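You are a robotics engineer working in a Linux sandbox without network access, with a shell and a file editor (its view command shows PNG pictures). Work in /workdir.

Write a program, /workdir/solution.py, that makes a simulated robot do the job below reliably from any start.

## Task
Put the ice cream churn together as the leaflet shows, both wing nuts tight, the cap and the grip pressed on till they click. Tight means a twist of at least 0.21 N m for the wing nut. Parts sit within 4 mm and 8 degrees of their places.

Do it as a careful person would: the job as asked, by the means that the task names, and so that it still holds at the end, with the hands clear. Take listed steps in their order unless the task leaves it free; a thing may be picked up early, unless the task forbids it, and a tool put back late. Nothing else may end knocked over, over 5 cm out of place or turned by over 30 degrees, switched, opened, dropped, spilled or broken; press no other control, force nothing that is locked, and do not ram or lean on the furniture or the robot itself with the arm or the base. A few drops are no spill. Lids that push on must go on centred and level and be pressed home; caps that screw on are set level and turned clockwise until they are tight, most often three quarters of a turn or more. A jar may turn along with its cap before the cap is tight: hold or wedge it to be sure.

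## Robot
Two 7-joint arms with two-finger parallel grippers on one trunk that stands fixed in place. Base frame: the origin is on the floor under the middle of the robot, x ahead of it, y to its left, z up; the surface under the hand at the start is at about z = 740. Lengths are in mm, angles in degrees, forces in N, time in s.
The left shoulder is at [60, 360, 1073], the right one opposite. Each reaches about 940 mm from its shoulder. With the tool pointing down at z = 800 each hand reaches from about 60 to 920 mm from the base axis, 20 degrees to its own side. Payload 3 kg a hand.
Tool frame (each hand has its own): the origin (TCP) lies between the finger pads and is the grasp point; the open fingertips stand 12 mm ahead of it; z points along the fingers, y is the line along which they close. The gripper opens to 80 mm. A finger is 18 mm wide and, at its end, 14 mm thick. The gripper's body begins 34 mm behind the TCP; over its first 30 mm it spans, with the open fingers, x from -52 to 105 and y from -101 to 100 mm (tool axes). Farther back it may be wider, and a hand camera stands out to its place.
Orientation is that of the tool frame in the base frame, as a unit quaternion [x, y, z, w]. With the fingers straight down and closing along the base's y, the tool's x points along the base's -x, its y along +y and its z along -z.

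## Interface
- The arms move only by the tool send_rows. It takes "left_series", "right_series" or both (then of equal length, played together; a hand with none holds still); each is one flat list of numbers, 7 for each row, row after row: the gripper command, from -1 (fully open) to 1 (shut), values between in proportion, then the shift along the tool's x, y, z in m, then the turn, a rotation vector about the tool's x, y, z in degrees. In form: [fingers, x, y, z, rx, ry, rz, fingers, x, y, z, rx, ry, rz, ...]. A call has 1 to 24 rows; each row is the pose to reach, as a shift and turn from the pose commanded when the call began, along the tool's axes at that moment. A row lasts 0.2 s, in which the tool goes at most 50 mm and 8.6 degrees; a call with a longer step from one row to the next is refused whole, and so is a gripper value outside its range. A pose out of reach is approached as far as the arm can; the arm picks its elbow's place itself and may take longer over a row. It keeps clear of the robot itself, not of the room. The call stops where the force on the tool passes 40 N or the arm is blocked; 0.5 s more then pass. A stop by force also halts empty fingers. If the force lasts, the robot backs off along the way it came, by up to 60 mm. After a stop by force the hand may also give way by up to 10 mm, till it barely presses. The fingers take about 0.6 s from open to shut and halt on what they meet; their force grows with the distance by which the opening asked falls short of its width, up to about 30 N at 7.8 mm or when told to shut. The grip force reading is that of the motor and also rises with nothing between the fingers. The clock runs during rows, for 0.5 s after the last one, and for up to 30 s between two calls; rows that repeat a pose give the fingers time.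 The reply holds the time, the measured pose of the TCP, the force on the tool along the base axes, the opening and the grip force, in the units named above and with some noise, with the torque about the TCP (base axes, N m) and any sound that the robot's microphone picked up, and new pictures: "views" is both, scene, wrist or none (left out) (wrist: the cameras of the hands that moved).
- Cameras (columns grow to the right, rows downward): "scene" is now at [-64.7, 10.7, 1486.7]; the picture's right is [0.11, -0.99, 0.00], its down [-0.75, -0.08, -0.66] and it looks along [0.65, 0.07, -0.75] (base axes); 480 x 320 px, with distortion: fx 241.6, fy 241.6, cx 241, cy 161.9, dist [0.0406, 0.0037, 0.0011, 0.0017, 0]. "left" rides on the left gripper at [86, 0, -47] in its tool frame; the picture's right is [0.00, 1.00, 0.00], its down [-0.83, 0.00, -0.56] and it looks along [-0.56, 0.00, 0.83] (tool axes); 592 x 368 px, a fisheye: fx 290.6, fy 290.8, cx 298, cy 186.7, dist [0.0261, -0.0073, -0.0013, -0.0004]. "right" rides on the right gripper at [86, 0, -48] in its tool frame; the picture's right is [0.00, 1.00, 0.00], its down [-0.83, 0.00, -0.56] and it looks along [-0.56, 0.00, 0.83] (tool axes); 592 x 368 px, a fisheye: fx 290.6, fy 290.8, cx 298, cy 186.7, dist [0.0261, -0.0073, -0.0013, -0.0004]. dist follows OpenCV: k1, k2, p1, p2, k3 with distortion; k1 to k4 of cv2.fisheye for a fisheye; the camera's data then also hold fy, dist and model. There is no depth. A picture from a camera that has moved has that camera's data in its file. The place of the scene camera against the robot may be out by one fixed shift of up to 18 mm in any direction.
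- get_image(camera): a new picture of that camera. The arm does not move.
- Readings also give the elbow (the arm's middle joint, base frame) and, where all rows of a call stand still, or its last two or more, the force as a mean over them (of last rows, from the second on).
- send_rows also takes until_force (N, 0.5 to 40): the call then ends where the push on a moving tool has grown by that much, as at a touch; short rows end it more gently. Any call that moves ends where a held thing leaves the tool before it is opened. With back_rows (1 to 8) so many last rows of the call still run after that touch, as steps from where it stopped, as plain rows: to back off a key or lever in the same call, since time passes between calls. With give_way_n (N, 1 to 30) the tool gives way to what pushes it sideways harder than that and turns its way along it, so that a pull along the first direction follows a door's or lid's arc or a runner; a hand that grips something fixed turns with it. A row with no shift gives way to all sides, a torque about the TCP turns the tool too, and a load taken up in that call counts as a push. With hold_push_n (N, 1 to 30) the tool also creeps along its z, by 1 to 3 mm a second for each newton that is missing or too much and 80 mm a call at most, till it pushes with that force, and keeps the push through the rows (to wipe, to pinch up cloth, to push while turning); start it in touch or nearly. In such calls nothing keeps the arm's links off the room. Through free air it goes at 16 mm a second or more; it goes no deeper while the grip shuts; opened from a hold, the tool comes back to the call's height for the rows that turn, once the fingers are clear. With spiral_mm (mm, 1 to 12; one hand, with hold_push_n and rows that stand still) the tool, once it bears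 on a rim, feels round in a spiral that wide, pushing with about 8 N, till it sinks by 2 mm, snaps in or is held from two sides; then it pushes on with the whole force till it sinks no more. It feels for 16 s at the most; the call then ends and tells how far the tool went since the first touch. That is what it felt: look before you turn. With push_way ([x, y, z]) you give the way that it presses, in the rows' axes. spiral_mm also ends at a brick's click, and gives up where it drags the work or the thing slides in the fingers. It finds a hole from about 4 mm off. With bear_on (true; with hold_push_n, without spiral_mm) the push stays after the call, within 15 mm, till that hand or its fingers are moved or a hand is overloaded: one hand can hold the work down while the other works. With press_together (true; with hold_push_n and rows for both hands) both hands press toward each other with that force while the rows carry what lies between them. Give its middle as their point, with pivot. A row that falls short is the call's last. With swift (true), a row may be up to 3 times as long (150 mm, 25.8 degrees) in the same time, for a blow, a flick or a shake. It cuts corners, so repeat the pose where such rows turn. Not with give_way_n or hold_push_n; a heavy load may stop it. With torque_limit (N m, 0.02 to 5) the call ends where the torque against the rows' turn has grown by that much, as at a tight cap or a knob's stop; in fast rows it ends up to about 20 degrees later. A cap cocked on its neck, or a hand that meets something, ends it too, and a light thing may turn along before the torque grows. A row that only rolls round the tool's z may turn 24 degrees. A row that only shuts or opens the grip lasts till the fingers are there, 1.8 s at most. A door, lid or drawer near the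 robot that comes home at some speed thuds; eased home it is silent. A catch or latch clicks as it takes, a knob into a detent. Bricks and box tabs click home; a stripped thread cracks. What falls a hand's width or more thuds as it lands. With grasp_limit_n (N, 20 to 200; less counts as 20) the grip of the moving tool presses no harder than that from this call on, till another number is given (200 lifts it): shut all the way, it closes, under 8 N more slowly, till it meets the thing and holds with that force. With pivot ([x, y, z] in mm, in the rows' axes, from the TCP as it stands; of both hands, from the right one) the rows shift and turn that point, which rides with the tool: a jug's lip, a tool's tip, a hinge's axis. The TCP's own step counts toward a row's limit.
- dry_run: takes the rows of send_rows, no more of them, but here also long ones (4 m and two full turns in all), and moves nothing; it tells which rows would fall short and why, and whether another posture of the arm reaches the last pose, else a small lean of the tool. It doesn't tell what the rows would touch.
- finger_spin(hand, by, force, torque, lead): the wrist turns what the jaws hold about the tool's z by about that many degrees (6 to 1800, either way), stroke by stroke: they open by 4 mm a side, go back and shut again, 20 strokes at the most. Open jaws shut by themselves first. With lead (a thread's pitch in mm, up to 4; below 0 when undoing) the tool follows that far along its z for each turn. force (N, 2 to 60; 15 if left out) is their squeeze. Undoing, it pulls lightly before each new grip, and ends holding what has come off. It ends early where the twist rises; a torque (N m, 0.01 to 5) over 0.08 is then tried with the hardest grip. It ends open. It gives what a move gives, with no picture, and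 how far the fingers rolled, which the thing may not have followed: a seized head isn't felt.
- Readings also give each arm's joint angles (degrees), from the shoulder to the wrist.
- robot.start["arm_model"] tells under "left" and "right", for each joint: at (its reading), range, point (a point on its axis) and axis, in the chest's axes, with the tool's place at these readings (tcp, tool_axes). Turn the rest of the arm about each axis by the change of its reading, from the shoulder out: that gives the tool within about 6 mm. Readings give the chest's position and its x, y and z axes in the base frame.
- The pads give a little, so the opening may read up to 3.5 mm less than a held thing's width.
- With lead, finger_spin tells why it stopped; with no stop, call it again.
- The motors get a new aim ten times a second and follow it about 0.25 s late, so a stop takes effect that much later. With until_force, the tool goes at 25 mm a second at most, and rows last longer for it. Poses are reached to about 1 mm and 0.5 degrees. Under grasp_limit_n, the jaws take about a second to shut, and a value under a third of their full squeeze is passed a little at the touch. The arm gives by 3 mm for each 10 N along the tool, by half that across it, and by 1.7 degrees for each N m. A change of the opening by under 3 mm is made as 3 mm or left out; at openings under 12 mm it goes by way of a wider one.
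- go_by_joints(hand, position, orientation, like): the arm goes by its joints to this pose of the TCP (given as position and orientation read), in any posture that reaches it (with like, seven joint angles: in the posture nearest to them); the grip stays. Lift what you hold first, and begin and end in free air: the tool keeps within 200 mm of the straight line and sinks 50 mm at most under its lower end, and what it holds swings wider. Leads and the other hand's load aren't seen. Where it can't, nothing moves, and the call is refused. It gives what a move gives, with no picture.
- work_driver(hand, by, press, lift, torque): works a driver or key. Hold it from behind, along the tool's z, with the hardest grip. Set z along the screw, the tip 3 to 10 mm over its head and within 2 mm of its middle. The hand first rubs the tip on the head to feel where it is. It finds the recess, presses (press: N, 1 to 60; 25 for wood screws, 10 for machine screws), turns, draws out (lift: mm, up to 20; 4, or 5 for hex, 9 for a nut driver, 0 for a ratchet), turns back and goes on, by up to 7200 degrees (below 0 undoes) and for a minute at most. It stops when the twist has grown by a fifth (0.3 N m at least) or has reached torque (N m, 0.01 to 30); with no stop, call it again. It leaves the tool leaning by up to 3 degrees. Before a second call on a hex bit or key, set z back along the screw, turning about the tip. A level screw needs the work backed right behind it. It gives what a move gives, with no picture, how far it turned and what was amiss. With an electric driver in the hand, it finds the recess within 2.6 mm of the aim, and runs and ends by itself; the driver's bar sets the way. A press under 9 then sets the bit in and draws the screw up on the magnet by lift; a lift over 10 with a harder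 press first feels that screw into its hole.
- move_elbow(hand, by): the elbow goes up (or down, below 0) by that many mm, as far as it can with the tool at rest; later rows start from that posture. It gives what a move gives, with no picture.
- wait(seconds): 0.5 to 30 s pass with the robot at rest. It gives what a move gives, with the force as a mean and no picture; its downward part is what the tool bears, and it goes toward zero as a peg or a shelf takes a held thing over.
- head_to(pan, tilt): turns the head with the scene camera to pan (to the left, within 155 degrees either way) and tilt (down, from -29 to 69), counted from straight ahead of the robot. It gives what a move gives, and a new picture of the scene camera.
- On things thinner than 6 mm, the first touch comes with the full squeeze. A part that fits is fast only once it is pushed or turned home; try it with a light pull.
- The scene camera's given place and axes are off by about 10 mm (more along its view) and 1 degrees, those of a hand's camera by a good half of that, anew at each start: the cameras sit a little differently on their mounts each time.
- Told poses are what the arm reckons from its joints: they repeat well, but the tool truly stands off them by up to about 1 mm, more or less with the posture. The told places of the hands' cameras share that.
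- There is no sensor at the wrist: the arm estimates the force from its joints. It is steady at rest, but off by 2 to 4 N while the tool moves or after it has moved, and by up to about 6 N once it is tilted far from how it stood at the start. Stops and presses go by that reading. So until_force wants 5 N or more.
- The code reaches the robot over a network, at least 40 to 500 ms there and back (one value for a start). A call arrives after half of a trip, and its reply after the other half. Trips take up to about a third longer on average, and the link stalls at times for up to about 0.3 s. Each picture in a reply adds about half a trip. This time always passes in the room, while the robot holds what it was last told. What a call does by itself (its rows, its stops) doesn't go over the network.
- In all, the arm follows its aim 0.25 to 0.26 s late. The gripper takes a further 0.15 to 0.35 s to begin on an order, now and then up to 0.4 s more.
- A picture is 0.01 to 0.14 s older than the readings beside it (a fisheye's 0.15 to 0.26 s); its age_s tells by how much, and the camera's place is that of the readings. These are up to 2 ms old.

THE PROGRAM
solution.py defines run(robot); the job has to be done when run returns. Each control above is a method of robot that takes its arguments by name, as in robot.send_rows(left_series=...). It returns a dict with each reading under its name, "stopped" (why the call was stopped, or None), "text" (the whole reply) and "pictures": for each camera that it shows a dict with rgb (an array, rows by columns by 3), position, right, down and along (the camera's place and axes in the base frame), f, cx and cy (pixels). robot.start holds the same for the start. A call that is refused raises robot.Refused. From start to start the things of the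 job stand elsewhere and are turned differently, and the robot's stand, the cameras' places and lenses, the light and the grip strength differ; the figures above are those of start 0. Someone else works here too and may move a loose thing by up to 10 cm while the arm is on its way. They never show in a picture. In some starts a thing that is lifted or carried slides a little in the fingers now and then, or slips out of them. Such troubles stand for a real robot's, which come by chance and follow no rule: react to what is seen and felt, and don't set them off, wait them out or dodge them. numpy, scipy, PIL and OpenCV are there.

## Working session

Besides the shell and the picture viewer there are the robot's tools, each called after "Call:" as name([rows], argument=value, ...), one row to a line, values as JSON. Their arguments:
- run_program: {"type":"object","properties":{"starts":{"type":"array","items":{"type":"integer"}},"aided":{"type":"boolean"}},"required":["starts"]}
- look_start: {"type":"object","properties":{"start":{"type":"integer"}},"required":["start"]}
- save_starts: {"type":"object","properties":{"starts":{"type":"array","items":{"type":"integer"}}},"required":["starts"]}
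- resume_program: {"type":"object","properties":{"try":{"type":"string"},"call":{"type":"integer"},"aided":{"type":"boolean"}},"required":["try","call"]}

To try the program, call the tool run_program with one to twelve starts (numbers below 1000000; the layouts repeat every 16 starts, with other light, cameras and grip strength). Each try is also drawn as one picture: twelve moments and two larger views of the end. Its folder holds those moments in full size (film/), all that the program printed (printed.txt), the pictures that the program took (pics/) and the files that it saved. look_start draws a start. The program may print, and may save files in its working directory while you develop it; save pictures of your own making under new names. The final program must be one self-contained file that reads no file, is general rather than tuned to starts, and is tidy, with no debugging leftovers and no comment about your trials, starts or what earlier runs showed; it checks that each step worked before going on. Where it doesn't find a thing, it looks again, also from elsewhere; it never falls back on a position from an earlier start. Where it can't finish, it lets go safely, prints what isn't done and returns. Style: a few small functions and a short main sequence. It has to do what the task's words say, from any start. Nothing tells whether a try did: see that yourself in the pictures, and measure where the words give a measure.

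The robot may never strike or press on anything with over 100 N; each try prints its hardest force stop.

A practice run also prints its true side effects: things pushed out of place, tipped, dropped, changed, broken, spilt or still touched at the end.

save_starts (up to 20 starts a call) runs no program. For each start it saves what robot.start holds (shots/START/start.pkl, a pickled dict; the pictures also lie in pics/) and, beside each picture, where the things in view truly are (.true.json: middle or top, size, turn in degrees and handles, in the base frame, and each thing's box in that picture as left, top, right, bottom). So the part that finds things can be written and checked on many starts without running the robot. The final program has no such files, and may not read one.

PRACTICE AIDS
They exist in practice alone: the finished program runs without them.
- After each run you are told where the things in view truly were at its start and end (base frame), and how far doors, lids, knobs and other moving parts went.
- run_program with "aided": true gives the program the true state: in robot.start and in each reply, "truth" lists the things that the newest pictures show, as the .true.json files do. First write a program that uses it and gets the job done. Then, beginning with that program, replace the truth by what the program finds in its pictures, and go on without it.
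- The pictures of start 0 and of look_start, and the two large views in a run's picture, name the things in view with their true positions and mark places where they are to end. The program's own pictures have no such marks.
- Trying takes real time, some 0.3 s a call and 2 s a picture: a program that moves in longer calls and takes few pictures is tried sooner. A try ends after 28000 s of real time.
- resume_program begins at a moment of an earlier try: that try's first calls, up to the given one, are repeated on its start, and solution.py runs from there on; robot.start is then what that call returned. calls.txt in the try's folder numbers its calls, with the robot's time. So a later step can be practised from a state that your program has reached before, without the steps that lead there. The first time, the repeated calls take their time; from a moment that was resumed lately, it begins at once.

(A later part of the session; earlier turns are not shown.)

```bash
cd /workdir/dev; cat src/c_shapes.py src/d_vision.py
```

```text
# ---------------------------------------------------------------- models of the parts

def stencil(loops):
    """A test for whether 2D points lie well inside an outline; further loops are holes in it."""
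    low = np.min(loops[0], axis=0) - 1
    size = np.ceil((np.max(loops[0], axis=0) + 1 - low) * 5).astype(int)
    mask = np.zeros(size[::-1], np.uint8)
    cv2.fillPoly(mask, [np.round((np.array(loop) - low) * 5).astype(np.int32) for loop in loops], 1)
    mask = cv2.erode(mask, np.ones((5, 5), np.uint8)).astype(bool)

    def inside(u, v):
        i = np.clip((u - low[0]) * 5 + 0.5, 0, size[0] - 1).astype(int)
        return mask[np.clip((v - low[1]) * 5 + 0.5, 0, size[1] - 1).astype(int), i]
    return inside


def spread(a, b, step):
    n = max(1, round(np.linalg.norm(np.subtract(b, a)) / step))
    return a + ((np.arange(n) + 0.5) / n)[:, None] * np.subtract(b, a)


def edge(a, b, normal1, normal2, step):
    """Rows of point, tangent and the normals of both faces along a straight edge."""
    tangent = np.subtract(b, a) / np.linalg.norm(np.subtract(b, a))
    return [[p, tangent, normal1, normal2] for p in spread(a, b, step)]


def lathe(outline, step, x=0.0):
    """A turned solid; the outline of (radius, height) corners runs anticlockwise."""
    corners = np.array([[r, 0, z] for r, z in outline], float)
    runs = np.roll(corners, -1, axis=0) - corners
    normals = np.c_[runs[:, 2], runs[:, 1], -runs[:, 0]] / np.linalg.norm(runs, axis=1)[:, None]
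    rows = []
    for i, corner in enumerate(corners):
        ring = np.array([corner, [0, 1, 0], normals[i - 1], normals[i]])
        count = max(12, round(2 * math.pi * corner[0] / step)) if corner[0] > 0 else 0
        rows += [apply(pose(yaw=360 * k / count), ring) for k in range(count)]
        if normals[i][0] > 0.3:
            sides = [apply(pose(yaw=a), normals[i]) for a in (-5, 5)]
            seam = np.array(edge(corner, corner + runs[i], *sides, step))
            rows += [row for a in range(0, 360, 10) for row in apply(pose(yaw=a), seam)]
    rows = np.array(rows)
    rows[:, 0, 0] += x
    flat = stencil([outline + [(-r, z) for r, z in outline[::-1]]] if outline[0][0] == 0 else [outline])
    return rows, lambda p: flat(np.hypot(p[..., 0] - x, p[..., 1]), p[..., 2])


def prism(loops, bottom, top, step, frame=np.eye(4)):
    """An extruded solid; the first loop runs anticlockwise, and so do the holes that follow it."""
    rows = []
    for k, loop in enumerate(loops):
        corners = np.c_[loop, np.zeros(len(loop))]
        runs = np.roll(corners, -1, axis=0) - corners
        normals = np.cross(runs, UP) / np.linalg.norm(runs, axis=1)[:, None] * (-1 if k else 1)
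        for i, corner in enumerate(corners):
            for z, face in ((bottom, -UP), (top, UP)):
                rows += edge(corner + z * UP, corner + runs[i] + z * UP, normals[i], face, step)
            rows += edge(corner + bottom * UP, corner + top * UP, normals[i - 1], normals[i], step)
    rows = np.array(rows) @ frame[:3, :3].T
    rows[:, 0] += frame[:3, 3]
    flat, back = stencil(loops), inverse(frame)

    def inside(points):
        p = apply(back, points)
        return flat(p[..., 0], p[..., 1]) & (p[..., 2] > bottom + 0.3) & (p[..., 2] < top - 0.3)
    return rows, inside


def disc(radius, x=0.0, count=24):
    return [(x + radius * math.cos(a), radius * math.sin(a)) for a in np.arange(count) * 2 * math.pi / count]


def oblong(x0, x1, half):
    return [(x0, -half), (x1, -half), (x1, half), (x0, half)]


def pin(radius, bottom, top, x=0.0):
    return lathe([(0, bottom), (radius, bottom), (radius, top - 0.8), (radius - 0.8, top), (0, top)], 1.5, x)


class Shape:
    """A rigid part: the edges that a camera can see, and the room that it takes.

    It looks the same after a turn by period (0 if it is round). Its colour shows at its spots.
    """

    def __init__(self, *solids, colour=None, period=0, spots=None):
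        self.colour, self.period = colour, period
        self.tests = [inside for _, inside in solids]
        self.pieces = [rows[:, 0] for rows, _ in solids]
        self.points, self.tangents, *self.normals = np.concatenate([rows for rows, _ in solids]).swapaxes(0, 1)
        self.crease = (self.normals[0] * self.normals[1]).sum(1) < 0.75
        self.low, self.high = self.points.min(0), self.points.max(0)
        self.middle = (self.low + self.high) / 2
        self.radius = float(np.linalg.norm(self.points - self.middle, axis=1).max())
        cloud = np.random.default_rng(0).uniform(self.low, self.high, (20000, 3))
        cloud = cloud[self.inside(cloud)]
        self.spots = cloud[:80] if spots is None else np.array(spots)
        points = np.r_[self.points, cloud]
        self.bulk = points[np.unique(np.round(points / 6), axis=0, return_index=True)[1]]

    def inside(self, points):
        return np.any([test(points) for test in self.tests], axis=0)

    def aligned(self, T, like):
        """The pose that looks just as T does and is turned the least from another."""
        R = T[:3, :3].T @ like[:3, :3]
        angle = bearing([R[0, 0] + R[1, 1], R[1, 0] - R[0, 1]])
        return T @ pose(yaw=angle - (wrap(angle, self.period) if self.period else 0))

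    def hides(self, T, points, eye):
        """Which points the part, standing at T, hides from the eye."""
        start = apply(inverse(T), points)
        way = apply(inverse(T), eye) - start
        way /= np.linalg.norm(way, axis=1)[:, None]
        with np.errstate(divide="ignore", invalid="ignore"):
            ends = np.sort([(self.low - start) / way, (self.high - start) / way], axis=0)
        near, far = np.maximum(ends[0].max(1), 0.5), ends[1].min(1)
        hidden = far > near
        depth = near[hidden, None] + (far - near)[hidden, None] * np.linspace(0, 1, 36) ** 1.5
        hidden[hidden] = self.inside(start[hidden, None] + depth[..., None] * way[hidden, None]).any(1)
        return hidden

    def edges(self, T, eye, others=()):
        """The points and tangents of the edges in sight, and which of them are outlines."""
        to_eye = apply(inverse(T), eye) - self.points
        first, second = ((n * to_eye).sum(1) > 0 for n in self.normals)
        outline = first != second
        keep = np.flatnonzero(outline | (self.crease & first))
        for shape, at in [(self, T), *others]:
            keep = keep[~shape.hides(at, apply(T, self.points[keep]), eye)]
        return apply(T, self.points[keep]), self.tangents[keep] @ T[:3, :3].T, outline[keep]


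# A colour is a range of hue, of saturation and of brightness, all measured against the table's.
OAK = ((-57, -29), (0.28, 9), (-9, 9))
BEECH = ((-50, -24), (0.15, 0.55), (-9, 9))
BRASS = ((-78, -53), (0.25, 9), (-9, 9))
RED = ((-10, 26), (0.25, 9), (-9, 9))
BLUE = ((105, 165), (0.2, 9), (-9, 9))
STEEL = ((42, 82), (0.11, 0.35), (-9, 0.1))
CREAM = ((15, 75), (0.06, 0.25), (-0.5, 9))
WHITE = ((25, 80), (0.08, 0.3), (0.0, 9))
BLACK = ((-180, 180), (0, 0.35), (-9, -0.5))

STUD = 95.0
CRANK_PIN = 58.0
WING = [(5.5, 2), (12.9, 5.1), (16.4, 14.2), (14.7, 19.5), (9.4, 20), (4.5, 9.8)]
PADDLE = [oblong(4, 35, 38), [(5.6, -30), (28.4, -30), (28.4, -4), (5.6, -4)], [(5.6, 4), (28.4, 4), (28.4, 30), (5.6, 30)]]
BAR = [(112, -11), (112, 11), (20, 22), (-20, 22), (-112, 11), (-112, -11), (-20, -22), (20, -22)]
ARM = [(10, 8.9), (10, -8.9)] + [(60.3 + y, -x) for x, y in disc(8.9, count=12)[:7]]

TUB = Shape(
    lathe([(0, 0), (72, 0), (82, 124.5), (73, 124.5), (63.7, 14), (0, 14)], 7),
    lathe([(43, 13), (47.2, 13), (47.2, 24.5), (43, 24.5)], 7),
    *(prism([oblong(80.2, 108, 12)], 135.5, 138.7, 4, pose(yaw=yaw)) for yaw in (0, 180)),
    *(pin(3, 138, 164, x) for x in (-STUD, STUD)),
    colour=OAK, period=180, spots=[(x, y, 124) for r in (40, 75) for x, y in disc(r)])
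STUD_END = Shape(pin(3, 0, 13))
CAN = Shape(lathe([(0, 0), (40, 0), (40, 105), (37, 105), (37, 4), (0, 4)], 5),
            colour=STEEL, spots=[(x, y, 104) for r in (15, 33) for x, y in disc(r)])
DASHER = Shape(
    lathe([(0, 0), (6, 0), (6, 141), (0, 141)], 4), prism([oblong(-3.9, 3.9, 3.9)], 140, 160, 2), pin(3, 159, 168),
    *(prism(PADDLE, -2, 2, 5, pose(z=38, yaw=yaw) @ turn([90, 0, 0])) for yaw in (0, 90, 180, 270)),
    colour=CREAM, period=90,
    spots=[r * heading(yaw) + z * UP for yaw in (0, 90, 180, 270) for r in (11, 18, 25, 32) for z in (4, 38, 72)])
LID = Shape(lathe([(6.2, 0), (36, 0), (36, 6), (43, 6), (43, 10), (13, 10), (13, 24), (6.2, 24)], 3), colour=BLUE)
YOKE = Shape(prism([BAR, disc(10.5), disc(3.6, STUD, 12), disc(3.6, -STUD, 12)], 0, 12, 4), colour=RED, period=180)
NUT = Shape(lathe([(3.3, 0), (7.9, 0), (6.1, 13), (3.3, 13)], 1.5),
            *(prism([WING], -1.6, 1.6, 1.5, pose(yaw=yaw) @ turn([90, 0, 0])) for yaw in (0, 180)),
            colour=BRASS, period=180)
BUSH = Shape(lathe([(6.2, 0), (10, 0), (10, 12), (16, 12), (16, 20), (6.2, 20)], 2),
             colour=WHITE, spots=[(x, y, 20) for r in (9, 14) for x, y in disc(r)])
CRANK = Shape(prism([disc(12.9, count=36), oblong(-4.2, 4.2, 4.2)], 0, 18, 2), prism([ARM], 0, 8, 3),
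              pin(4, 7, 38, CRANK_PIN), colour=RED, period=360)
CAP = Shape(lathe([(0, 0), (10, 0), (10, 13), (6, 17), (0, 17)], 1.5), colour=BLACK)
GRIP = Shape(lathe([(4.5, 0), (8.9, 0), (12.5, 12), (12.5, 36.4), (10, 40), (0.1, 40), (0.1, 31), (4.5, 31)], 2), colour=BEECH)


# ---------------------------------------------------------------- measuring in pictures

FINGER = [[(x, y, z) for x in (-9, 9) for y in (0, 14) for z in (-6, 12)],
          [(x, y, z) for x in (-10, 10) for y, z in ((8, -6), (15, -6), (14, -40), (28, -40), (27, -24))]]


class View:
    """A picture from a hand's fisheye camera, with the hand's state at that moment."""

    def __init__(self, picture, hand):
        self.hand, self.tool, self.width = hand, hand.pose, hand.width
        self.load = [(hand.load.shape, hand.load.pose)] if hand.load else []
        self.rgb = picture["rgb"]
        self.image = cv2.GaussianBlur(np.sqrt(self.rgb.astype(np.float32) + 8) * 16, (0, 0), 0.6)
        self.told = np.eye(4)
        axes = np.array([picture["right"], picture["down"], picture["along"]]).T
        self.told[:3, :3], self.told[:3, 3] = Rotation.from_matrix(axes).as_matrix(), picture["position"]
        self.focal = np.array([picture["f"], picture["fy"]])
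        self.centre = np.array([picture["cx"], picture["cy"]])
        self.lens = np.r_[picture["dist"][::-1], 1]
        self.cache = {}

    def cached(self, name, make):
        key = (name, self.hand.mount.tobytes() if name in ("camera", "open") else None)
        if key not in self.cache:
            self.cache[key] = make()
        return self.cache[key]

    @property
    def camera(self):
        mount = self.hand.mount
        return self.cached("camera", lambda: self.told @ pose(*mount[:3]) @ turn(mount[3:]))

    @property
    def eye(self):
        return self.camera[:3, 3]

    def project(self, points):
        p = (points - self.eye) @ self.camera[:3, :3]
        r = np.hypot(p[..., 0], p[..., 1]) + 1e-9
        angle = np.arctan2(r, p[..., 2])
        return p[..., :2] * (angle * np.polyval(self.lens, angle ** 2) / r)[..., None] * self.focal + self.centre

    def shift(self, points):
        """How the points' pixels change with a shift along each base axis."""
        pixels = self.project(points + 0.1 * np.eye(4, 3)[:, None])
        return (pixels[:3] - pixels[3]).transpose(1, 2, 0) / 0.1

    def on_level(self, pixels, z):
        """Where the rays through the pixels meet a level plane."""
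        m = (np.asarray(pixels, float) - self.centre) / self.focal
        angle = bent = np.hypot(m[..., 0], m[..., 1]) + 1e-9
        for _ in range(5):
            angle = bent / np.polyval(self.lens, angle ** 2)
        rays = np.concatenate([m * (np.sin(angle) / bent)[..., None], np.cos(angle)[..., None]], -1)
        rays = rays @ self.camera[:3, :3].T
        return self.eye + rays * ((z - self.eye[2]) / np.minimum(rays[..., 2], -0.05))[..., None]

    def open_mask(self):
        """The pixels that are neither at the border nor behind a finger."""
        rows, columns = np.indices(self.rgb.shape[:2])
        mask = (np.hypot(columns - self.centre[0], rows - self.centre[1]) < 1.07 * self.focal[0]).astype(np.uint8)
        for piece, side in itertools.product(FINGER, (-1, 1)):
            corners = (np.array(piece) + [0, self.width / 2, 0]) * [1, side, 1]
            cv2.fillConvexPoly(mask, cv2.convexHull(self.project(apply(self.tool, corners)).astype(np.int32)), 0)
        return cv2.erode(mask, np.ones((7, 7), np.uint8), borderValue=0)

    def shows(self, pixels):
        return pick(self.cached("open", self.open_mask), pixels, cv2.INTER_NEAREST) > 0

    def tint(self):
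        """Each pixel's red and blue against its green, as one complex number, and its brightness."""
        logs = np.log(cv2.GaussianBlur(self.rgb.astype(np.float32), (0, 0), 0.8) + 6)
        return logs[..., 0] - logs[..., 1] + 1j * (logs[..., 2] - logs[..., 1]), logs.mean(2)

    def colours(self):
        """Hue, saturation and brightness against the table's."""
        tint, light = self.tint()
        if self.hand.table_tint is None:
            shown = tint[self.open_mask() > 0]
            self.hand.table_tint = complex(np.median(shown.real), np.median(shown.imag))
        tint -= self.hand.table_tint
        table = (abs(tint) < 0.05).astype(np.float32) + 1e-4
        around = cv2.blur(light * table, (81, 81)) / cv2.blur(table, (81, 81))
        return np.dstack([np.angle(tint, deg=True), abs(tint), light - around]).astype(np.float32)

    def painted(self, colour):
        """1 at the pixels of a colour, 0 elsewhere."""
        low, high = np.array(colour, float).T
        return self.cached(colour, lambda: cv2.inRange(self.cached("colours", self.colours), low, high) / np.float32(255))

    def outline(self, shape, T):
        """0 at the pixels that a thing covers, 1 elsewhere."""
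        mask = np.ones(self.rgb.shape[:2], np.uint8)
        for piece in shape.pieces:
            hull = cv2.convexHull(np.round(self.project(apply(T, piece))).astype(np.int32))
            cv2.polylines(cv2.fillConvexPoly(mask, hull, 0), [hull], True, 0, 3)
        return mask

    def uncovered(self, others):
        """1 at the pixels in sight that none of these things covers, 0 elsewhere."""
        masks = [self.cached(T.tobytes(), lambda: self.outline(shape, T)) for shape, T in [*others, *self.load]]
        return np.min([self.cached("open", self.open_mask), *masks], axis=0)

    def slopes(self):
        dx, dy = (cv2.Sobel(self.image, cv2.CV_32F, *order, scale=0.125) for order in ((1, 0), (0, 1)))
        return np.dstack([(dx * dx).sum(2), (dx * dy).sum(2), (dy * dy).sum(2)])

    def edges(self, shape, T, others=()):
        """A model's visible edges: points, pixels, normals in the picture, and the pixels' change with a shift."""
        points, tangents, outline = shape.edges(T, self.eye, [*others, *(o for o in self.load if o[0] is not shape)])
        pixels = self.project(points)
        keep = self.shows(pixels)
        points, tangents, outline, pixels = points[keep], tangents[keep], outline[keep], pixels[keep]
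        shift = self.shift(points)
        along = np.einsum("nij,nj->ni", shift, tangents)
        normals = along[:, ::-1] * [-1, 1] / (np.linalg.norm(along, axis=1)[:, None] + 1e-9)
        return points, pixels, normals, shift, np.where(outline, 1.0, 0.4)

    def support(self, pixels, normals):
        """From 0 to 1, how clearly the picture has an edge with these normals at these pixels."""
        xx, xy, yy = np.moveaxis(pick(self.cached("slopes", self.slopes), pixels), -1, 0)
        across = xx * normals[..., 0] ** 2 + 2 * xy * normals[..., 0] * normals[..., 1] + yy * normals[..., 1] ** 2
        slope = np.sqrt(np.maximum(across - 3 * (xx + yy - across), 0))
        return slope * slope / (slope * slope + 4 * slope + 30)

    def nearest_edges(self, pixels, normals, reach):
        """How far along its normal each pixel is from an edge in the picture, and how clear that edge is."""
        steps = np.arange(-reach - 1, reach + 1.01, 0.25)
        lines = pixels[:, None] + steps[:, None] * normals[:, None]
        aside = normals[:, None, ::-1] * [-1, 1]
        profile = sum(pick(self.image, lines + k * aside, cv2.INTER_CUBIC) for k in (-0.8, 0, 0.8)) / 3
        slope = np.linalg.norm(profile[:, 4:] - profile[:, :-4], axis=2)
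        before, here, after, steps = slope[:, :-2], slope[:, 1:-1], slope[:, 2:], steps[3:-3]
        merit = ((here >= before) & (here > after)) * np.sqrt(here) * np.exp(-(steps / reach) ** 2)
        best = (np.arange(len(pixels)), merit.argmax(1))
        bend = np.minimum(before[best] - 2 * here[best] + after[best], -1e-6)
        offset = steps[best[1]] + np.clip(0.125 * (before[best] - after[best]) / bend, -0.2, 0.2)
        return offset, (merit[best] > 0) * np.clip((here[best] - 2.5) / 8, 0, 1)


def pick(image, pixels, way=cv2.INTER_LINEAR):
    """An image's values at an array of pixels."""
    if pixels.size == 0:
        return np.zeros(pixels.shape[:-1] + image.shape[2:], image.dtype)
    grid = pixels.astype(np.float32).reshape(-1, *pixels.shape[-2:])
    return cv2.remap(image, grid, None, way).reshape(pixels.shape[:-1] + image.shape[2:])


def about(point, T):
    """The motion T with its rotation taken about a point."""
    return pose(*point) @ T @ pose(*-np.asarray(point))


def slide(poses, span, steps, score):
    """Slides each pose over the level to where it scores best. Returns them, the best first."""
    line = np.linspace(-span, span, 2 * steps + 1)
    shifts = np.array([(x, y, 0) for x in line for y in line])
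    scores = [score(T, shifts) for T in poses]
    return [pose(*shifts[scores[i].argmax()]) @ poses[i] for i in np.argsort(-np.max(scores, axis=1))]


def match_colour(shape, poses, views, span, steps=8):
    def score(T, shifts):
        spots = apply(T, shape.spots) + shifts[:, None]
        return sum(pick(view.painted(shape.colour), view.project(spots)).mean(1) for view in views)
    return slide(poses, span, steps, score)


def match_edges(shape, poses, views, span, others=(), steps=8):
    def score(T, shifts):
        total, count = np.zeros(len(shifts)), 10.0
        for view in views:
            _, pixels, normals, shift, weight = view.edges(shape, T, others)
            total += view.support(pixels + (shift @ shifts.T).transpose(2, 0, 1), normals) @ weight
            count += weight.sum()
        return total / count
    return slide(poses, span, steps, score)


def fit(shape, T, views, doubt, others=(), reaches=(3, 2, 1.5, 1.5), frame=np.eye(4), mount_doubt=None):
    """Fits a model's pose to the edges in the pictures. Returns it with the share of edges that agree.

    doubt is how far the pose may be off: a shift along and a turn about the axes of frame. With
    mount_doubt the camera's place on its hand is fitted too.
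    """
    doubt = np.r_[doubt, np.zeros(6) if mount_doubt is None else mount_doubt] + 1e-4
    total, agreed, R = np.zeros(12), 0.0, frame[:3, :3]
    for reach in reaches:
        middle, rows = apply(T, shape.middle), []
        for view in views:
            points, pixels, normals, shift, weight = view.edges(shape, T, others)
            offset, clear = view.nearest_edges(pixels, normals, reach)
            along, axes = np.einsum("ni,nij->nj", normals, shift), view.camera[:3, :3]
            rows.append(np.c_[along @ R, np.radians(np.cross(points - middle, along)) @ R, -along @ axes,
                              -np.radians(np.cross(points - view.eye, along)) @ axes, offset, clear, weight])
        rows = np.concatenate(rows)
        J, (offset, clear, weight) = rows[:, :12], rows[:, 12:].T
        step = np.zeros(12)
        for _ in range(8):
            trust = 4 * clear * weight / (1 + ((offset - J @ step) / (0.4 * reach)) ** 2) ** 2
            step = np.linalg.solve((J.T * trust) @ J + np.diag(doubt ** -2), (J.T * trust) @ offset - total / doubt ** 2)
        total += step
        T = pose(*R @ step[:3]) @ about(middle, turn(R @ step[3:6])) @ T
        if mount_doubt is not None:
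            views[0].hand.mount = views[0].hand.mount + step[6:]
        agreed = float((clear * weight)[abs(offset - J @ step) < 0.7].sum() / (weight.sum() + 5))
    return T, agreed


def snap(shape, T, views, doubt, others=(), frame=np.eye(4)):
    """The better of two fits: to the nearest edges, and to the strong ones farther off."""
    fits = [fit(shape, T, views, doubt, others, reaches, frame) for reaches in ((3, 2, 1.5, 1.5), (14, 10, 7, 4, 3, 2, 1.5))]
    T_fit, agreed = fits[fits[1][1] > fits[0][1] + 0.02]
    return shape.aligned(T_fit, T), agreed


def agreement(shape, T, views, others=()):
    """The share of a model's edges that the pictures show where it stands."""
    return fit(shape, T, views, [0.3] * 3 + [0] * 3, others, reaches=(1.5,))[1]


def calibrate(T, views):
    """Finds where a camera sits on its hand from pictures of the tub. Returns the tub's pose and the fit's merit."""
    hand, rows, places = views[0].hand, [np.c_[np.zeros((3, 2)), np.eye(3) / 30]], [np.zeros(3)]
    for view in views:
        seen = match_edges(TUB, [raised(T, dz) for dz in range(-20, 21, 4)], [view], 24, steps=14)[0]
        seen, _ = fit(TUB, seen, [view], [3, 3, 3, 0.5, 0.5, 3])
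        rows.append(np.c_[np.eye(3)[:, :2], -view.camera[:3, :3]])
        places.append(seen[:3, 3] - TABLE * UP)
    x, y, *shift = np.linalg.lstsq(np.concatenate(rows), np.concatenate(places), rcond=None)[0]
    hand.mount = hand.mount + np.r_[shift, 0, 0, 0]
    T = match_edges(TUB, [pose(x, y, TABLE, yaw) for yaw in range(0, 180, 2)], views[:3], 2, steps=1)[0]
    return fit(TUB, T, views, [3, 3, 0, 0, 0, 2], reaches=(4, 3, 3, 2, 2, 1.5, 1.5), mount_doubt=[3] * 3 + [0.8] * 3)
```

```bash
cd /workdir/dev; cat src/e_find.py src/f_bench.py src/g_plan.py
```

```text
# ---------------------------------------------------------------- finding things on the table

CELL = 4.0
GRID = np.stack(np.meshgrid(np.arange(240, 1100, CELL), np.arange(-700, 800, CELL), [0.0], indexing="ij"), -1)[:, :, 0]
BARE = ((-180, 180), (0, 0.075), (-9, 9))


def coverage(views, colour, z, others=()):
    """For each cell of a level, how many pictures show the colour there and how many show the cell."""
    painted, shown = np.zeros(GRID.shape[:2]), np.zeros(GRID.shape[:2])
    for view in views:
        pixels = view.project(GRID + z * UP)
        seen = pick(view.uncovered(others), pixels)
        painted += seen * pick(view.painted(colour), pixels)
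        shown += seen
    return painted, shown


def patches(shape, rest, views, region, others=(), count=8):
    """The middles of the strongest patches of a shape's colour within a region of the grid."""
    spots = apply(rest, shape.spots)
    z, size = spots[:, 2].mean(), spots[:, :2].std(0).mean()
    painted, shown = coverage(views, shape.colour, z, others)
    inner, outer = (cv2.GaussianBlur(painted / (shown + 0.5), (0, 0), k * size / CELL) for k in (1, 2.5))
    heat = (inner - 1.2 * outer) * region
    found, least = [], max(0.12 * heat.max(), 0.015)
    while len(found) < count and heat.max() > least:
        found.append(GRID.reshape(-1, 3)[heat.argmax()] + z * UP)
        heat[np.linalg.norm(GRID[..., :2] - found[-1][:2], axis=2) < 3 * size + 8] = 0
    return found


def resting(shape, tilt):
    """A shape's pose when it rests on the table, tipped over about its x axis, with its spots over the origin."""
    T = turn([tilt, 0, 0])
    x, y, _ = apply(T, shape.spots).mean(0)
    return pose(-x, -y, TABLE - apply(T, shape.points)[:, 2].min()) @ T


def best_views(views, point, others, count=3):
    """The nearest pictures that show a point."""
    def distance(view):
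        hidden = pick(view.uncovered(others), view.project(point[None]))[0] < 0.5
        return np.linalg.norm(view.eye - point) + 1000 * hidden
    ranked = sorted(views, key=distance)[:count]
    return [view for view in ranked if distance(view) < 1.6 * distance(ranked[0])]


def colour_share(shape, T, views, others=()):
    """How much of the part has its colour, where it is in sight, and how much of it is in sight."""
    pixels = [view.project(apply(T, shape.spots)) for view in views]
    seen = np.array([pick(view.uncovered(others), p) for view, p in zip(views, pixels)])
    painted = np.array([pick(view.painted(shape.colour), p) for view, p in zip(views, pixels)])
    return float((seen * painted).sum() / (seen.sum() + 1)), float(seen.mean())


def rest_fit(shape, T, views, others):
    """Fits a part that rests on the table. Returns a merit from 0 to 1 with its pose."""
    T, agreed = snap(shape, T, views, [4, 4, 0.3, 0, 0, 5], others)
    share, shown = colour_share(shape, T, views, others)
    return math.sqrt(agreed * share * min(1, shown / 0.5)), T


def locate(shape, tilts, views, region, others=()):
    """The best match for a shape that rests on the table, with its merit from 0 to 1."""
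    best = (0.0, None)
    for point in patches(shape, resting(shape, tilts[0]), views, region, others):
        near = best_views(views, point, others)
        for tilt in tilts:
            turns = np.arange(0, 360 if tilt else shape.period or 1, np.clip(400 / shape.radius, 4, 12))
            poses = [pose(*point[:2], 0, yaw) @ resting(shape, tilt) for yaw in turns]
            poses = match_colour(shape, poses, near, 6 + shape.radius / 3)[:10]
            fits = [fit(shape, T, near, [3, 3, 0.3, 0, 0, 5], others, (4, 3, 2)) for T in match_edges(shape, poses, near, 4, others)[:3]]
            T, agreed = max(fits, key=lambda item: item[1])
            if agreed > 0.15:
                best = max(best, rest_fit(shape, T, near, others), key=lambda item: item[0])
        if best[0] > 0.7:
            break
    return best


def label_shown(tub, views):
    """Above 0 if the pictures show the pale label on the tub's -y side, below 0 if they show oak there."""
    angles, score = np.array([-52, -46, -40, -18, -9, 0, 9, 18, 40, 46, 52]), 0.0
    wall = apply(tub, [[77 * heading(a - 90) + z * UP for z in (50, 60, 70)] for a in angles])
    for view in views:
        facing = -tub[:3, 1] @ (view.eye - wall[5, 1]) / np.linalg.norm(view.eye - wall[5, 1])
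        if facing > 0.1 and view.shows(view.project(wall)).all():
            red = pick(view.tint()[0].real, view.project(wall)).mean(1)
            score += facing ** 2 * np.clip(np.median(red[abs(angles) > 30]) - np.median(red[3:8]) - 0.08, -0.08, 0.08)
    return score


def table_top(views, tub):
    """The cells of the table that nothing big stands on, the tub aside."""
    painted, shown = coverage(views, BARE, TABLE)
    bare = (painted > 0.25 * np.maximum(shown, 1)) | (np.linalg.norm(GRID[..., :2] - tub[:2, 3], axis=2) < 120)
    bare = cv2.morphologyEx(bare.astype(np.uint8), cv2.MORPH_OPEN, np.ones((3, 3)))
    outline = max(cv2.findContours(bare, cv2.RETR_EXTERNAL, cv2.CHAIN_APPROX_NONE)[0], key=cv2.contourArea)
    top = cv2.fillPoly(np.zeros_like(bare), [outline], 1)
    return cv2.morphologyEx(top, cv2.MORPH_CLOSE, cv2.getStructuringElement(cv2.MORPH_ELLIPSE, (25, 25))) > 0


# ---------------------------------------------------------------- the parts, and keeping clear of them

WRIST = np.array([[(-52, -52, -85), (52, 52, 90)]])

Hold = collections.namedtuple("Hold", "point way width cost", defaults=[0.0])


class Part:
    """One thing of the job.

    Each hold is a point for the pads, the way they close there and the width between them. bite is
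    how far they reach below that point, and tilts are the angles at which the part rests on a table.
    """

    def __init__(self, name, shape, holds=(), bite=0.0, tilts=(0,)):
        self.name, self.shape, self.holds, self.bite, self.tilts = name, shape, holds, bite, tilts
        self.pose, self.fitted = None, False


def across(z, width, yaws, cost=0.0):
    return [Hold(z * UP, heading(yaw), width, cost) for yaw in yaws]


def gripper_boxes(width):
    """The gripper as boxes in the tool frame, each given by two corners; the fingertips come first."""
    finger = np.array([[(-9, 0, -6), (9, 14, 12)], [(-10, 8, -15), (10, 21, -6)], [(-10, 10, -34), (10, 28, -15)]])
    pair = np.sort(np.stack([(finger + [0, width / 2, 0]) * [1, side, 1] for side in (1, -1)], 1), axis=2)
    return np.r_[pair.reshape(-1, 2, 3), [[(-22, -101, -110), (22, 101, -34)], [(-52, -17, -83), (-22, 17, -44)],
                                          [(22, -15, -100), (93, 15, -42)], [(93, -15, -100), (111, 15, -55)]]]


def gap(T, boxes, points):
    """The least distance from boxes that ride on a pose to the points."""
    near = apply(inverse(T), points[abs(points - T[:3, 3]).max(1) < 200])
    beyond = np.maximum(boxes[:, None, 0] - near, near - boxes[:, None, 1]).clip(0)
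    return math.sqrt((beyond ** 2).sum(2).min(initial=3600))


def lowest(T, boxes):
    """The height of each box's lowest corner."""
    return T[2, 3] + (boxes * T[2, :3]).min(1).sum(1)


class Bench:
    """What is known about the table and the things on it."""

    def __init__(self, robot):
        self.robot, self.hands = robot, [Hand(robot, "left"), Hand(robot, "right")]
        any_yaw = range(0, 360, 15)
        self.tub = Part("tub", TUB)
        self.can = Part("can", CAN, [Hold(38.5 * heading(yaw) + 97 * UP, way * heading(yaw), 3)
                                     for yaw in any_yaw for way in (1, -1)], 9)
        self.dasher = Part("dasher", DASHER, across(149, 8, range(0, 360, 90)), 8)
        self.lid = Part("lid", LID, across(21.5, 26, any_yaw), 4)
        self.yoke = Part("yoke", YOKE, [Hold(np.array([x, 0, 8.5]), heading(yaw), 44, 2 * abs(x))
                                        for x in (0, -20, 20) for yaw in (90, 270)], 4)
        self.nuts = [Part("wing nut", NUT, across(15, 33, (0, 180)), 6, (100, 0)) for _ in range(2)]
        self.bush = Part("bush", BUSH, across(16.5, 32, any_yaw), 3.5)
        self.crank = Part("crank", CRANK, across(14, 26, (90, 270)) + across(14, 26, (60, 120, 240, 300), 30), 5)
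        self.cap = Part("cap", CAP, across(8, 20, any_yaw), 5)
        self.grip = Part("grip", GRIP, across(28, 25, any_yaw), 9, (90, 0))
        self.parts = [self.tub, self.lid, self.yoke, self.crank, self.can, *self.nuts, self.grip, self.bush, self.dasher, self.cap]
        self.top, self.walls = np.ones(GRID.shape[:2], bool), np.zeros((0, 3))

    def map_table(self, views):
        """Finds the free table top. What bounds it at the back is a wall; the widest of that, the leaflet, leans back."""
        top = table_top(views, self.tub.pose).astype(np.uint8)
        reach = np.min([np.linalg.norm(GRID[..., :2] - hand.chain.shoulder[:2], axis=2) for hand in self.hands], axis=0)
        self.top = (cv2.erode(top, np.ones((9, 9)), borderValue=0) > 0) & (reach < 950)
        foot = GRID[(top > cv2.erode(top, np.ones((3, 3)))) & (GRID[..., 0] > 650)][::2]
        standing = (top == 0) & (abs(GRID[..., 0] - 830) < 180) & (abs(GRID[..., 1]) < 560)
        slope = np.zeros(len(foot))
        for _, y, width, _ in cv2.connectedComponentsWithStats(standing.astype(np.uint8))[2][1:, [1, 0, 2, 3]]:
            if width * CELL > 300:
                slope[abs(foot[:, 1] - GRID[0, y + width // 2, 1]) < width * CELL / 2 + 10] = math.tan(math.radians(24))
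        self.walls = np.concatenate([foot + np.outer(slope, [z, 0, 0]) + (TABLE + z) * UP for z in range(0, 281, 14)])

    def move_churn(self, T):
        """Notes a new pose for the tub, and so for all that is fitted to it."""
        motion = T @ inverse(self.tub.pose)
        for part in self.parts:
            if part.fitted or part is self.tub:
                part.pose = motion @ part.pose

    def others(self, *parts):
        """The shapes and poses of all that is known, but for these parts and those in a hand."""
        parts = [*parts, *(hand.load for hand in self.hands)]
        return [(p.shape, p.pose) for p in self.parts if p.pose is not None and p not in parts]

    def obstacles(self, *parts):
        return np.concatenate([self.walls] + [apply(T, shape.bulk) for shape, T in self.others(*parts)])


def posture(hand, T, points):
    """How many degrees the arm keeps from its limits at a tool pose; 0 if it is out of reach or in the way."""
    if np.linalg.norm(apply(T, [0, 0, -250]) - hand.chain.shoulder) > 860:
        return 0.0
    q = hand.chain.solve(T)
    if q is None or cdist(hand.chain.balls(q), points).min(initial=100) < 60:
        return 0.0
    return hand.chain.slack(q)


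def backed(T, distance):
    """A tool pose drawn back along the fingers."""
    return T @ pose(z=-distance)


def route(hand, goal, points):
    """Waypoints up, round the shoulder and down to a goal, above all that is in the way."""
    shoulder = hand.chain.shoulder
    ends = np.array([[np.hypot(*(T[:2, 3] - shoulder[:2])), bearing(T[:3, 3] - shoulder), T[2, 3],
                      hand.chain.yaw(T), yaw_pitch(T)[1]] for T in (hand.pose, goal)])
    distance = apart(hand.pose, goal)
    count = 1 + math.ceil(max(distance / 35, abs(ends[1, 3:] - ends[0, 3:]).max() / 14, 1))
    path = [tool_at(*(shoulder + radius * heading(azimuth))[:2], z, yaw, pitch)
            for radius, azimuth, z, yaw, pitch in np.linspace(*ends, count)]
    bodies = [(np.eye(4), gripper_boxes(max(hand.width, 40 - 40 * hand.fingers))), (pose(z=-200), WRIST)]
    if hand.load:
        bodies.append((hand.grasp, np.array([[hand.load.shape.low, hand.load.shape.high]])))

    def height(T):
        under = min(lowest(T @ at, boxes).min() for at, boxes in bodies)
        rises = np.arange(0, max(1040 - under, 1), 10)
        blocked = [dz for dz in rises if min(gap(raised(T, dz) @ at, boxes, points) for at, boxes in bodies) < 14]
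        rise = max(blocked, default=-10) + 10
        wished = rises[(rises > rise) & (under + rises < (810 if hand.load else 945))][::-2] if distance > 80 else []
        return T[2, 3] + next((dz for dz in wished if posture(hand, raised(T, dz), points) > 10), rise)

    z = np.array([height(T) for T in path])
    z = np.minimum(np.maximum.accumulate(z), np.maximum.accumulate(z[::-1])[::-1])
    return [raised(T, at - T[2, 3]) for T, at in zip(path, z)] + [goal]


def travel(bench, hand, goal):
    """Takes a hand to a pose, with the other one out of its way."""
    for other in bench.hands:
        if other is not hand and apart(other.pose, parked(other)) > 20:
            travel_alone(bench, other, parked(other))
    travel_alone(bench, hand, goal)


def travel_alone(bench, hand, goal):
    for _ in range(2):
        stopped = hand.follow(route(hand, goal, bench.obstacles()))
        if stopped:
            break
        if np.linalg.norm(hand.pose[:3, 3] - goal[:3, 3]) < 5 and hand.joints[5] > 0:
            return
        hand.move(raised(hand.pose, 1100 - hand.pose[2, 3]))
        hand.unwind(parked(hand))
    raise Failed(f"the {hand.side} hand did not arrive ({stopped})")


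def parked(hand):
    return tool_at(380, hand.chain.sign * 560, 1100)


# ---------------------------------------------------------------- choosing hand, grasp and place

PITCHES = (0, 10, -10, 20, -20, 30, -30, -45)
HOVER = 100.0
PLAY = 13.0

Transfer = collections.namedtuple("Transfer", "hand tool width goal")


def rough_holds(part):
    """Holds across the middle of a part in every level direction, good enough to move it about."""
    for yaw in range(0, 360, 20):
        way = part.pose[:3, :3].T @ heading(yaw)
        reach = (part.shape.points - part.shape.middle) @ way
        yield Hold(part.shape.middle + way * (reach.max() + reach.min()) / 2, way, np.ptp(reach), 60 + 100 * (1 - abs(way).max()))


def grasps(part):
    """The tool poses that hold a part where it stands, each with its hold."""
    holds = [*part.holds, *(rough_holds(part) if lean(part.pose) > 30 else ())]
    for hold, pitch in itertools.product(holds, PITCHES):
        point, way = apply(part.pose, hold.point), part.pose[:3, :3] @ hold.way
        if abs(way[2]) < 0.15:
            corner = np.array([9 * np.sign(pitch), 0, 9])
            T = tool_at(*point, bearing(way) - 90, pitch)
            share = 1 - min(part.bite, point[2] - TABLE - 1) / -(T[2, :3] @ corner)
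            yield T @ pose(*-(3 * UP + max(share, 0) * corner)), hold


def awkwardness(hand, T):
    """A rough cost of a tool pose: it is best upright, with the wrist near the middle of its turn."""
    return 1.5 * abs(yaw_pitch(T)[1]) + abs(hand.chain.twist(T) + 20) / 8


def risk(hand, poses, width, points, margin):
    """A cost for coming near things or the arm's limits on the way to the first of the poses."""
    boxes = gripper_boxes(width)
    under = lowest(poses[0], boxes) - TABLE
    if under[:2].min() < 0.5 or under[2:].min() < 3.5:
        return math.inf
    room = math.inf
    for T in poses:
        room = min(room, gap(T, boxes, points))
        if room < margin:
            return math.inf
    slack = min(posture(hand, T, points) for T in (poses[0], poses[-1]))
    return math.inf if slack < 8 else 3 * max(5 * margin - room, 0) + 2 * max(30 - slack, 0)


def plan(bench, part, goals, rise, hands, margin=4.0, steepest=90):
    """The best transfer of a part down onto one of the goals from that high above it, or None."""
    points, known, options = bench.obstacles(part), {}, []

    def once(hand, poses, width, least):
        key = (hand.side, len(poses), np.round(poses[0], 2).tobytes())
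        if key not in known:
            known[key] = risk(hand, poses, width + PLAY, points, least)
        return known[key]

    for hand, (grasp, hold) in itertools.product(hands, grasps(part)):
        tool, cost = inverse(part.pose) @ grasp, hold.cost + awkwardness(hand, grasp)
        options += [(cost + awkwardness(hand, goal @ tool) + 2 * lean(goal), Transfer(hand, tool, hold.width, goal))
                    for goal in goals if abs(goal[2] @ tool[:, 1]) < 0.05 and abs(yaw_pitch(goal @ tool)[1]) < steepest]
    least, best = math.inf, None
    for cost, option in sorted(options, key=lambda item: item[0]):
        hand, tool, width, goal = option
        if cost < least:
            cost += once(hand, [backed(part.pose @ tool, d) for d in (0, 25, 50, 75, HOVER)], width, 4.0)
        if cost < least:
            cost += once(hand, [raised(goal @ tool, dz) for dz in (0, 20, 50, rise)], width, margin)
        if cost < least:
            least, best = cost, option
    return best


def free_spots(bench, part, hands, least_move):
    """Places on the table with room around them, the handiest for these hands first."""
    cells = GRID[::6, ::6][bench.top[::6, ::6]]
    cells = cells[(cells[:, 0] > 350) & (cdist(cells[:, :2], part.pose[None, :2, 3])[:, 0] > least_move)]
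    room = cdist(cells[:, :2], bench.obstacles(part)[::3, :2]).min(1)
    reach = cdist(cells[:, :2], [hand.chain.shoulder[:2] for hand in hands])
    score = np.minimum(room, 170) - 0.6 * np.maximum(abs(reach - 540) - 60, 0).max(1)
    score[room < part.shape.radius + 35] = -math.inf
    for _ in range(5):
        if np.isfinite(score.max()):
            spot = cells[score.argmax()]
            score[np.linalg.norm(cells - spot, axis=1) < 90] = -math.inf
            yield spot


def plan_staging(bench, part, finisher):
    """A transfer to a free spot that brings a part nearer to standing upright where this hand can take it."""
    lying = lean(part.pose) > 30
    for leans in ([0, 10, 20], [lean(part.pose)]) if lying else ([0],):
        for hand in sorted(bench.hands, key=lambda hand: hand is not finisher):
            for spot in free_spots(bench, part, [hand, finisher], 0 if lying and leans[0] == 0 else 50):
                facing = bearing(spot - finisher.chain.shoulder) - 90
                yaws = range(0, 360, 30) if leans[0] == 0 else facing + np.array([0, 30, -30, 60, -60])
                goals = [pose(*spot[:2], 0, yaw) @ resting(part.shape, tilt) for yaw in yaws for tilt in leans]
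                transfer = plan(bench, part, goals, 60, [hand])
                if transfer:
                    return transfer
    return None
```

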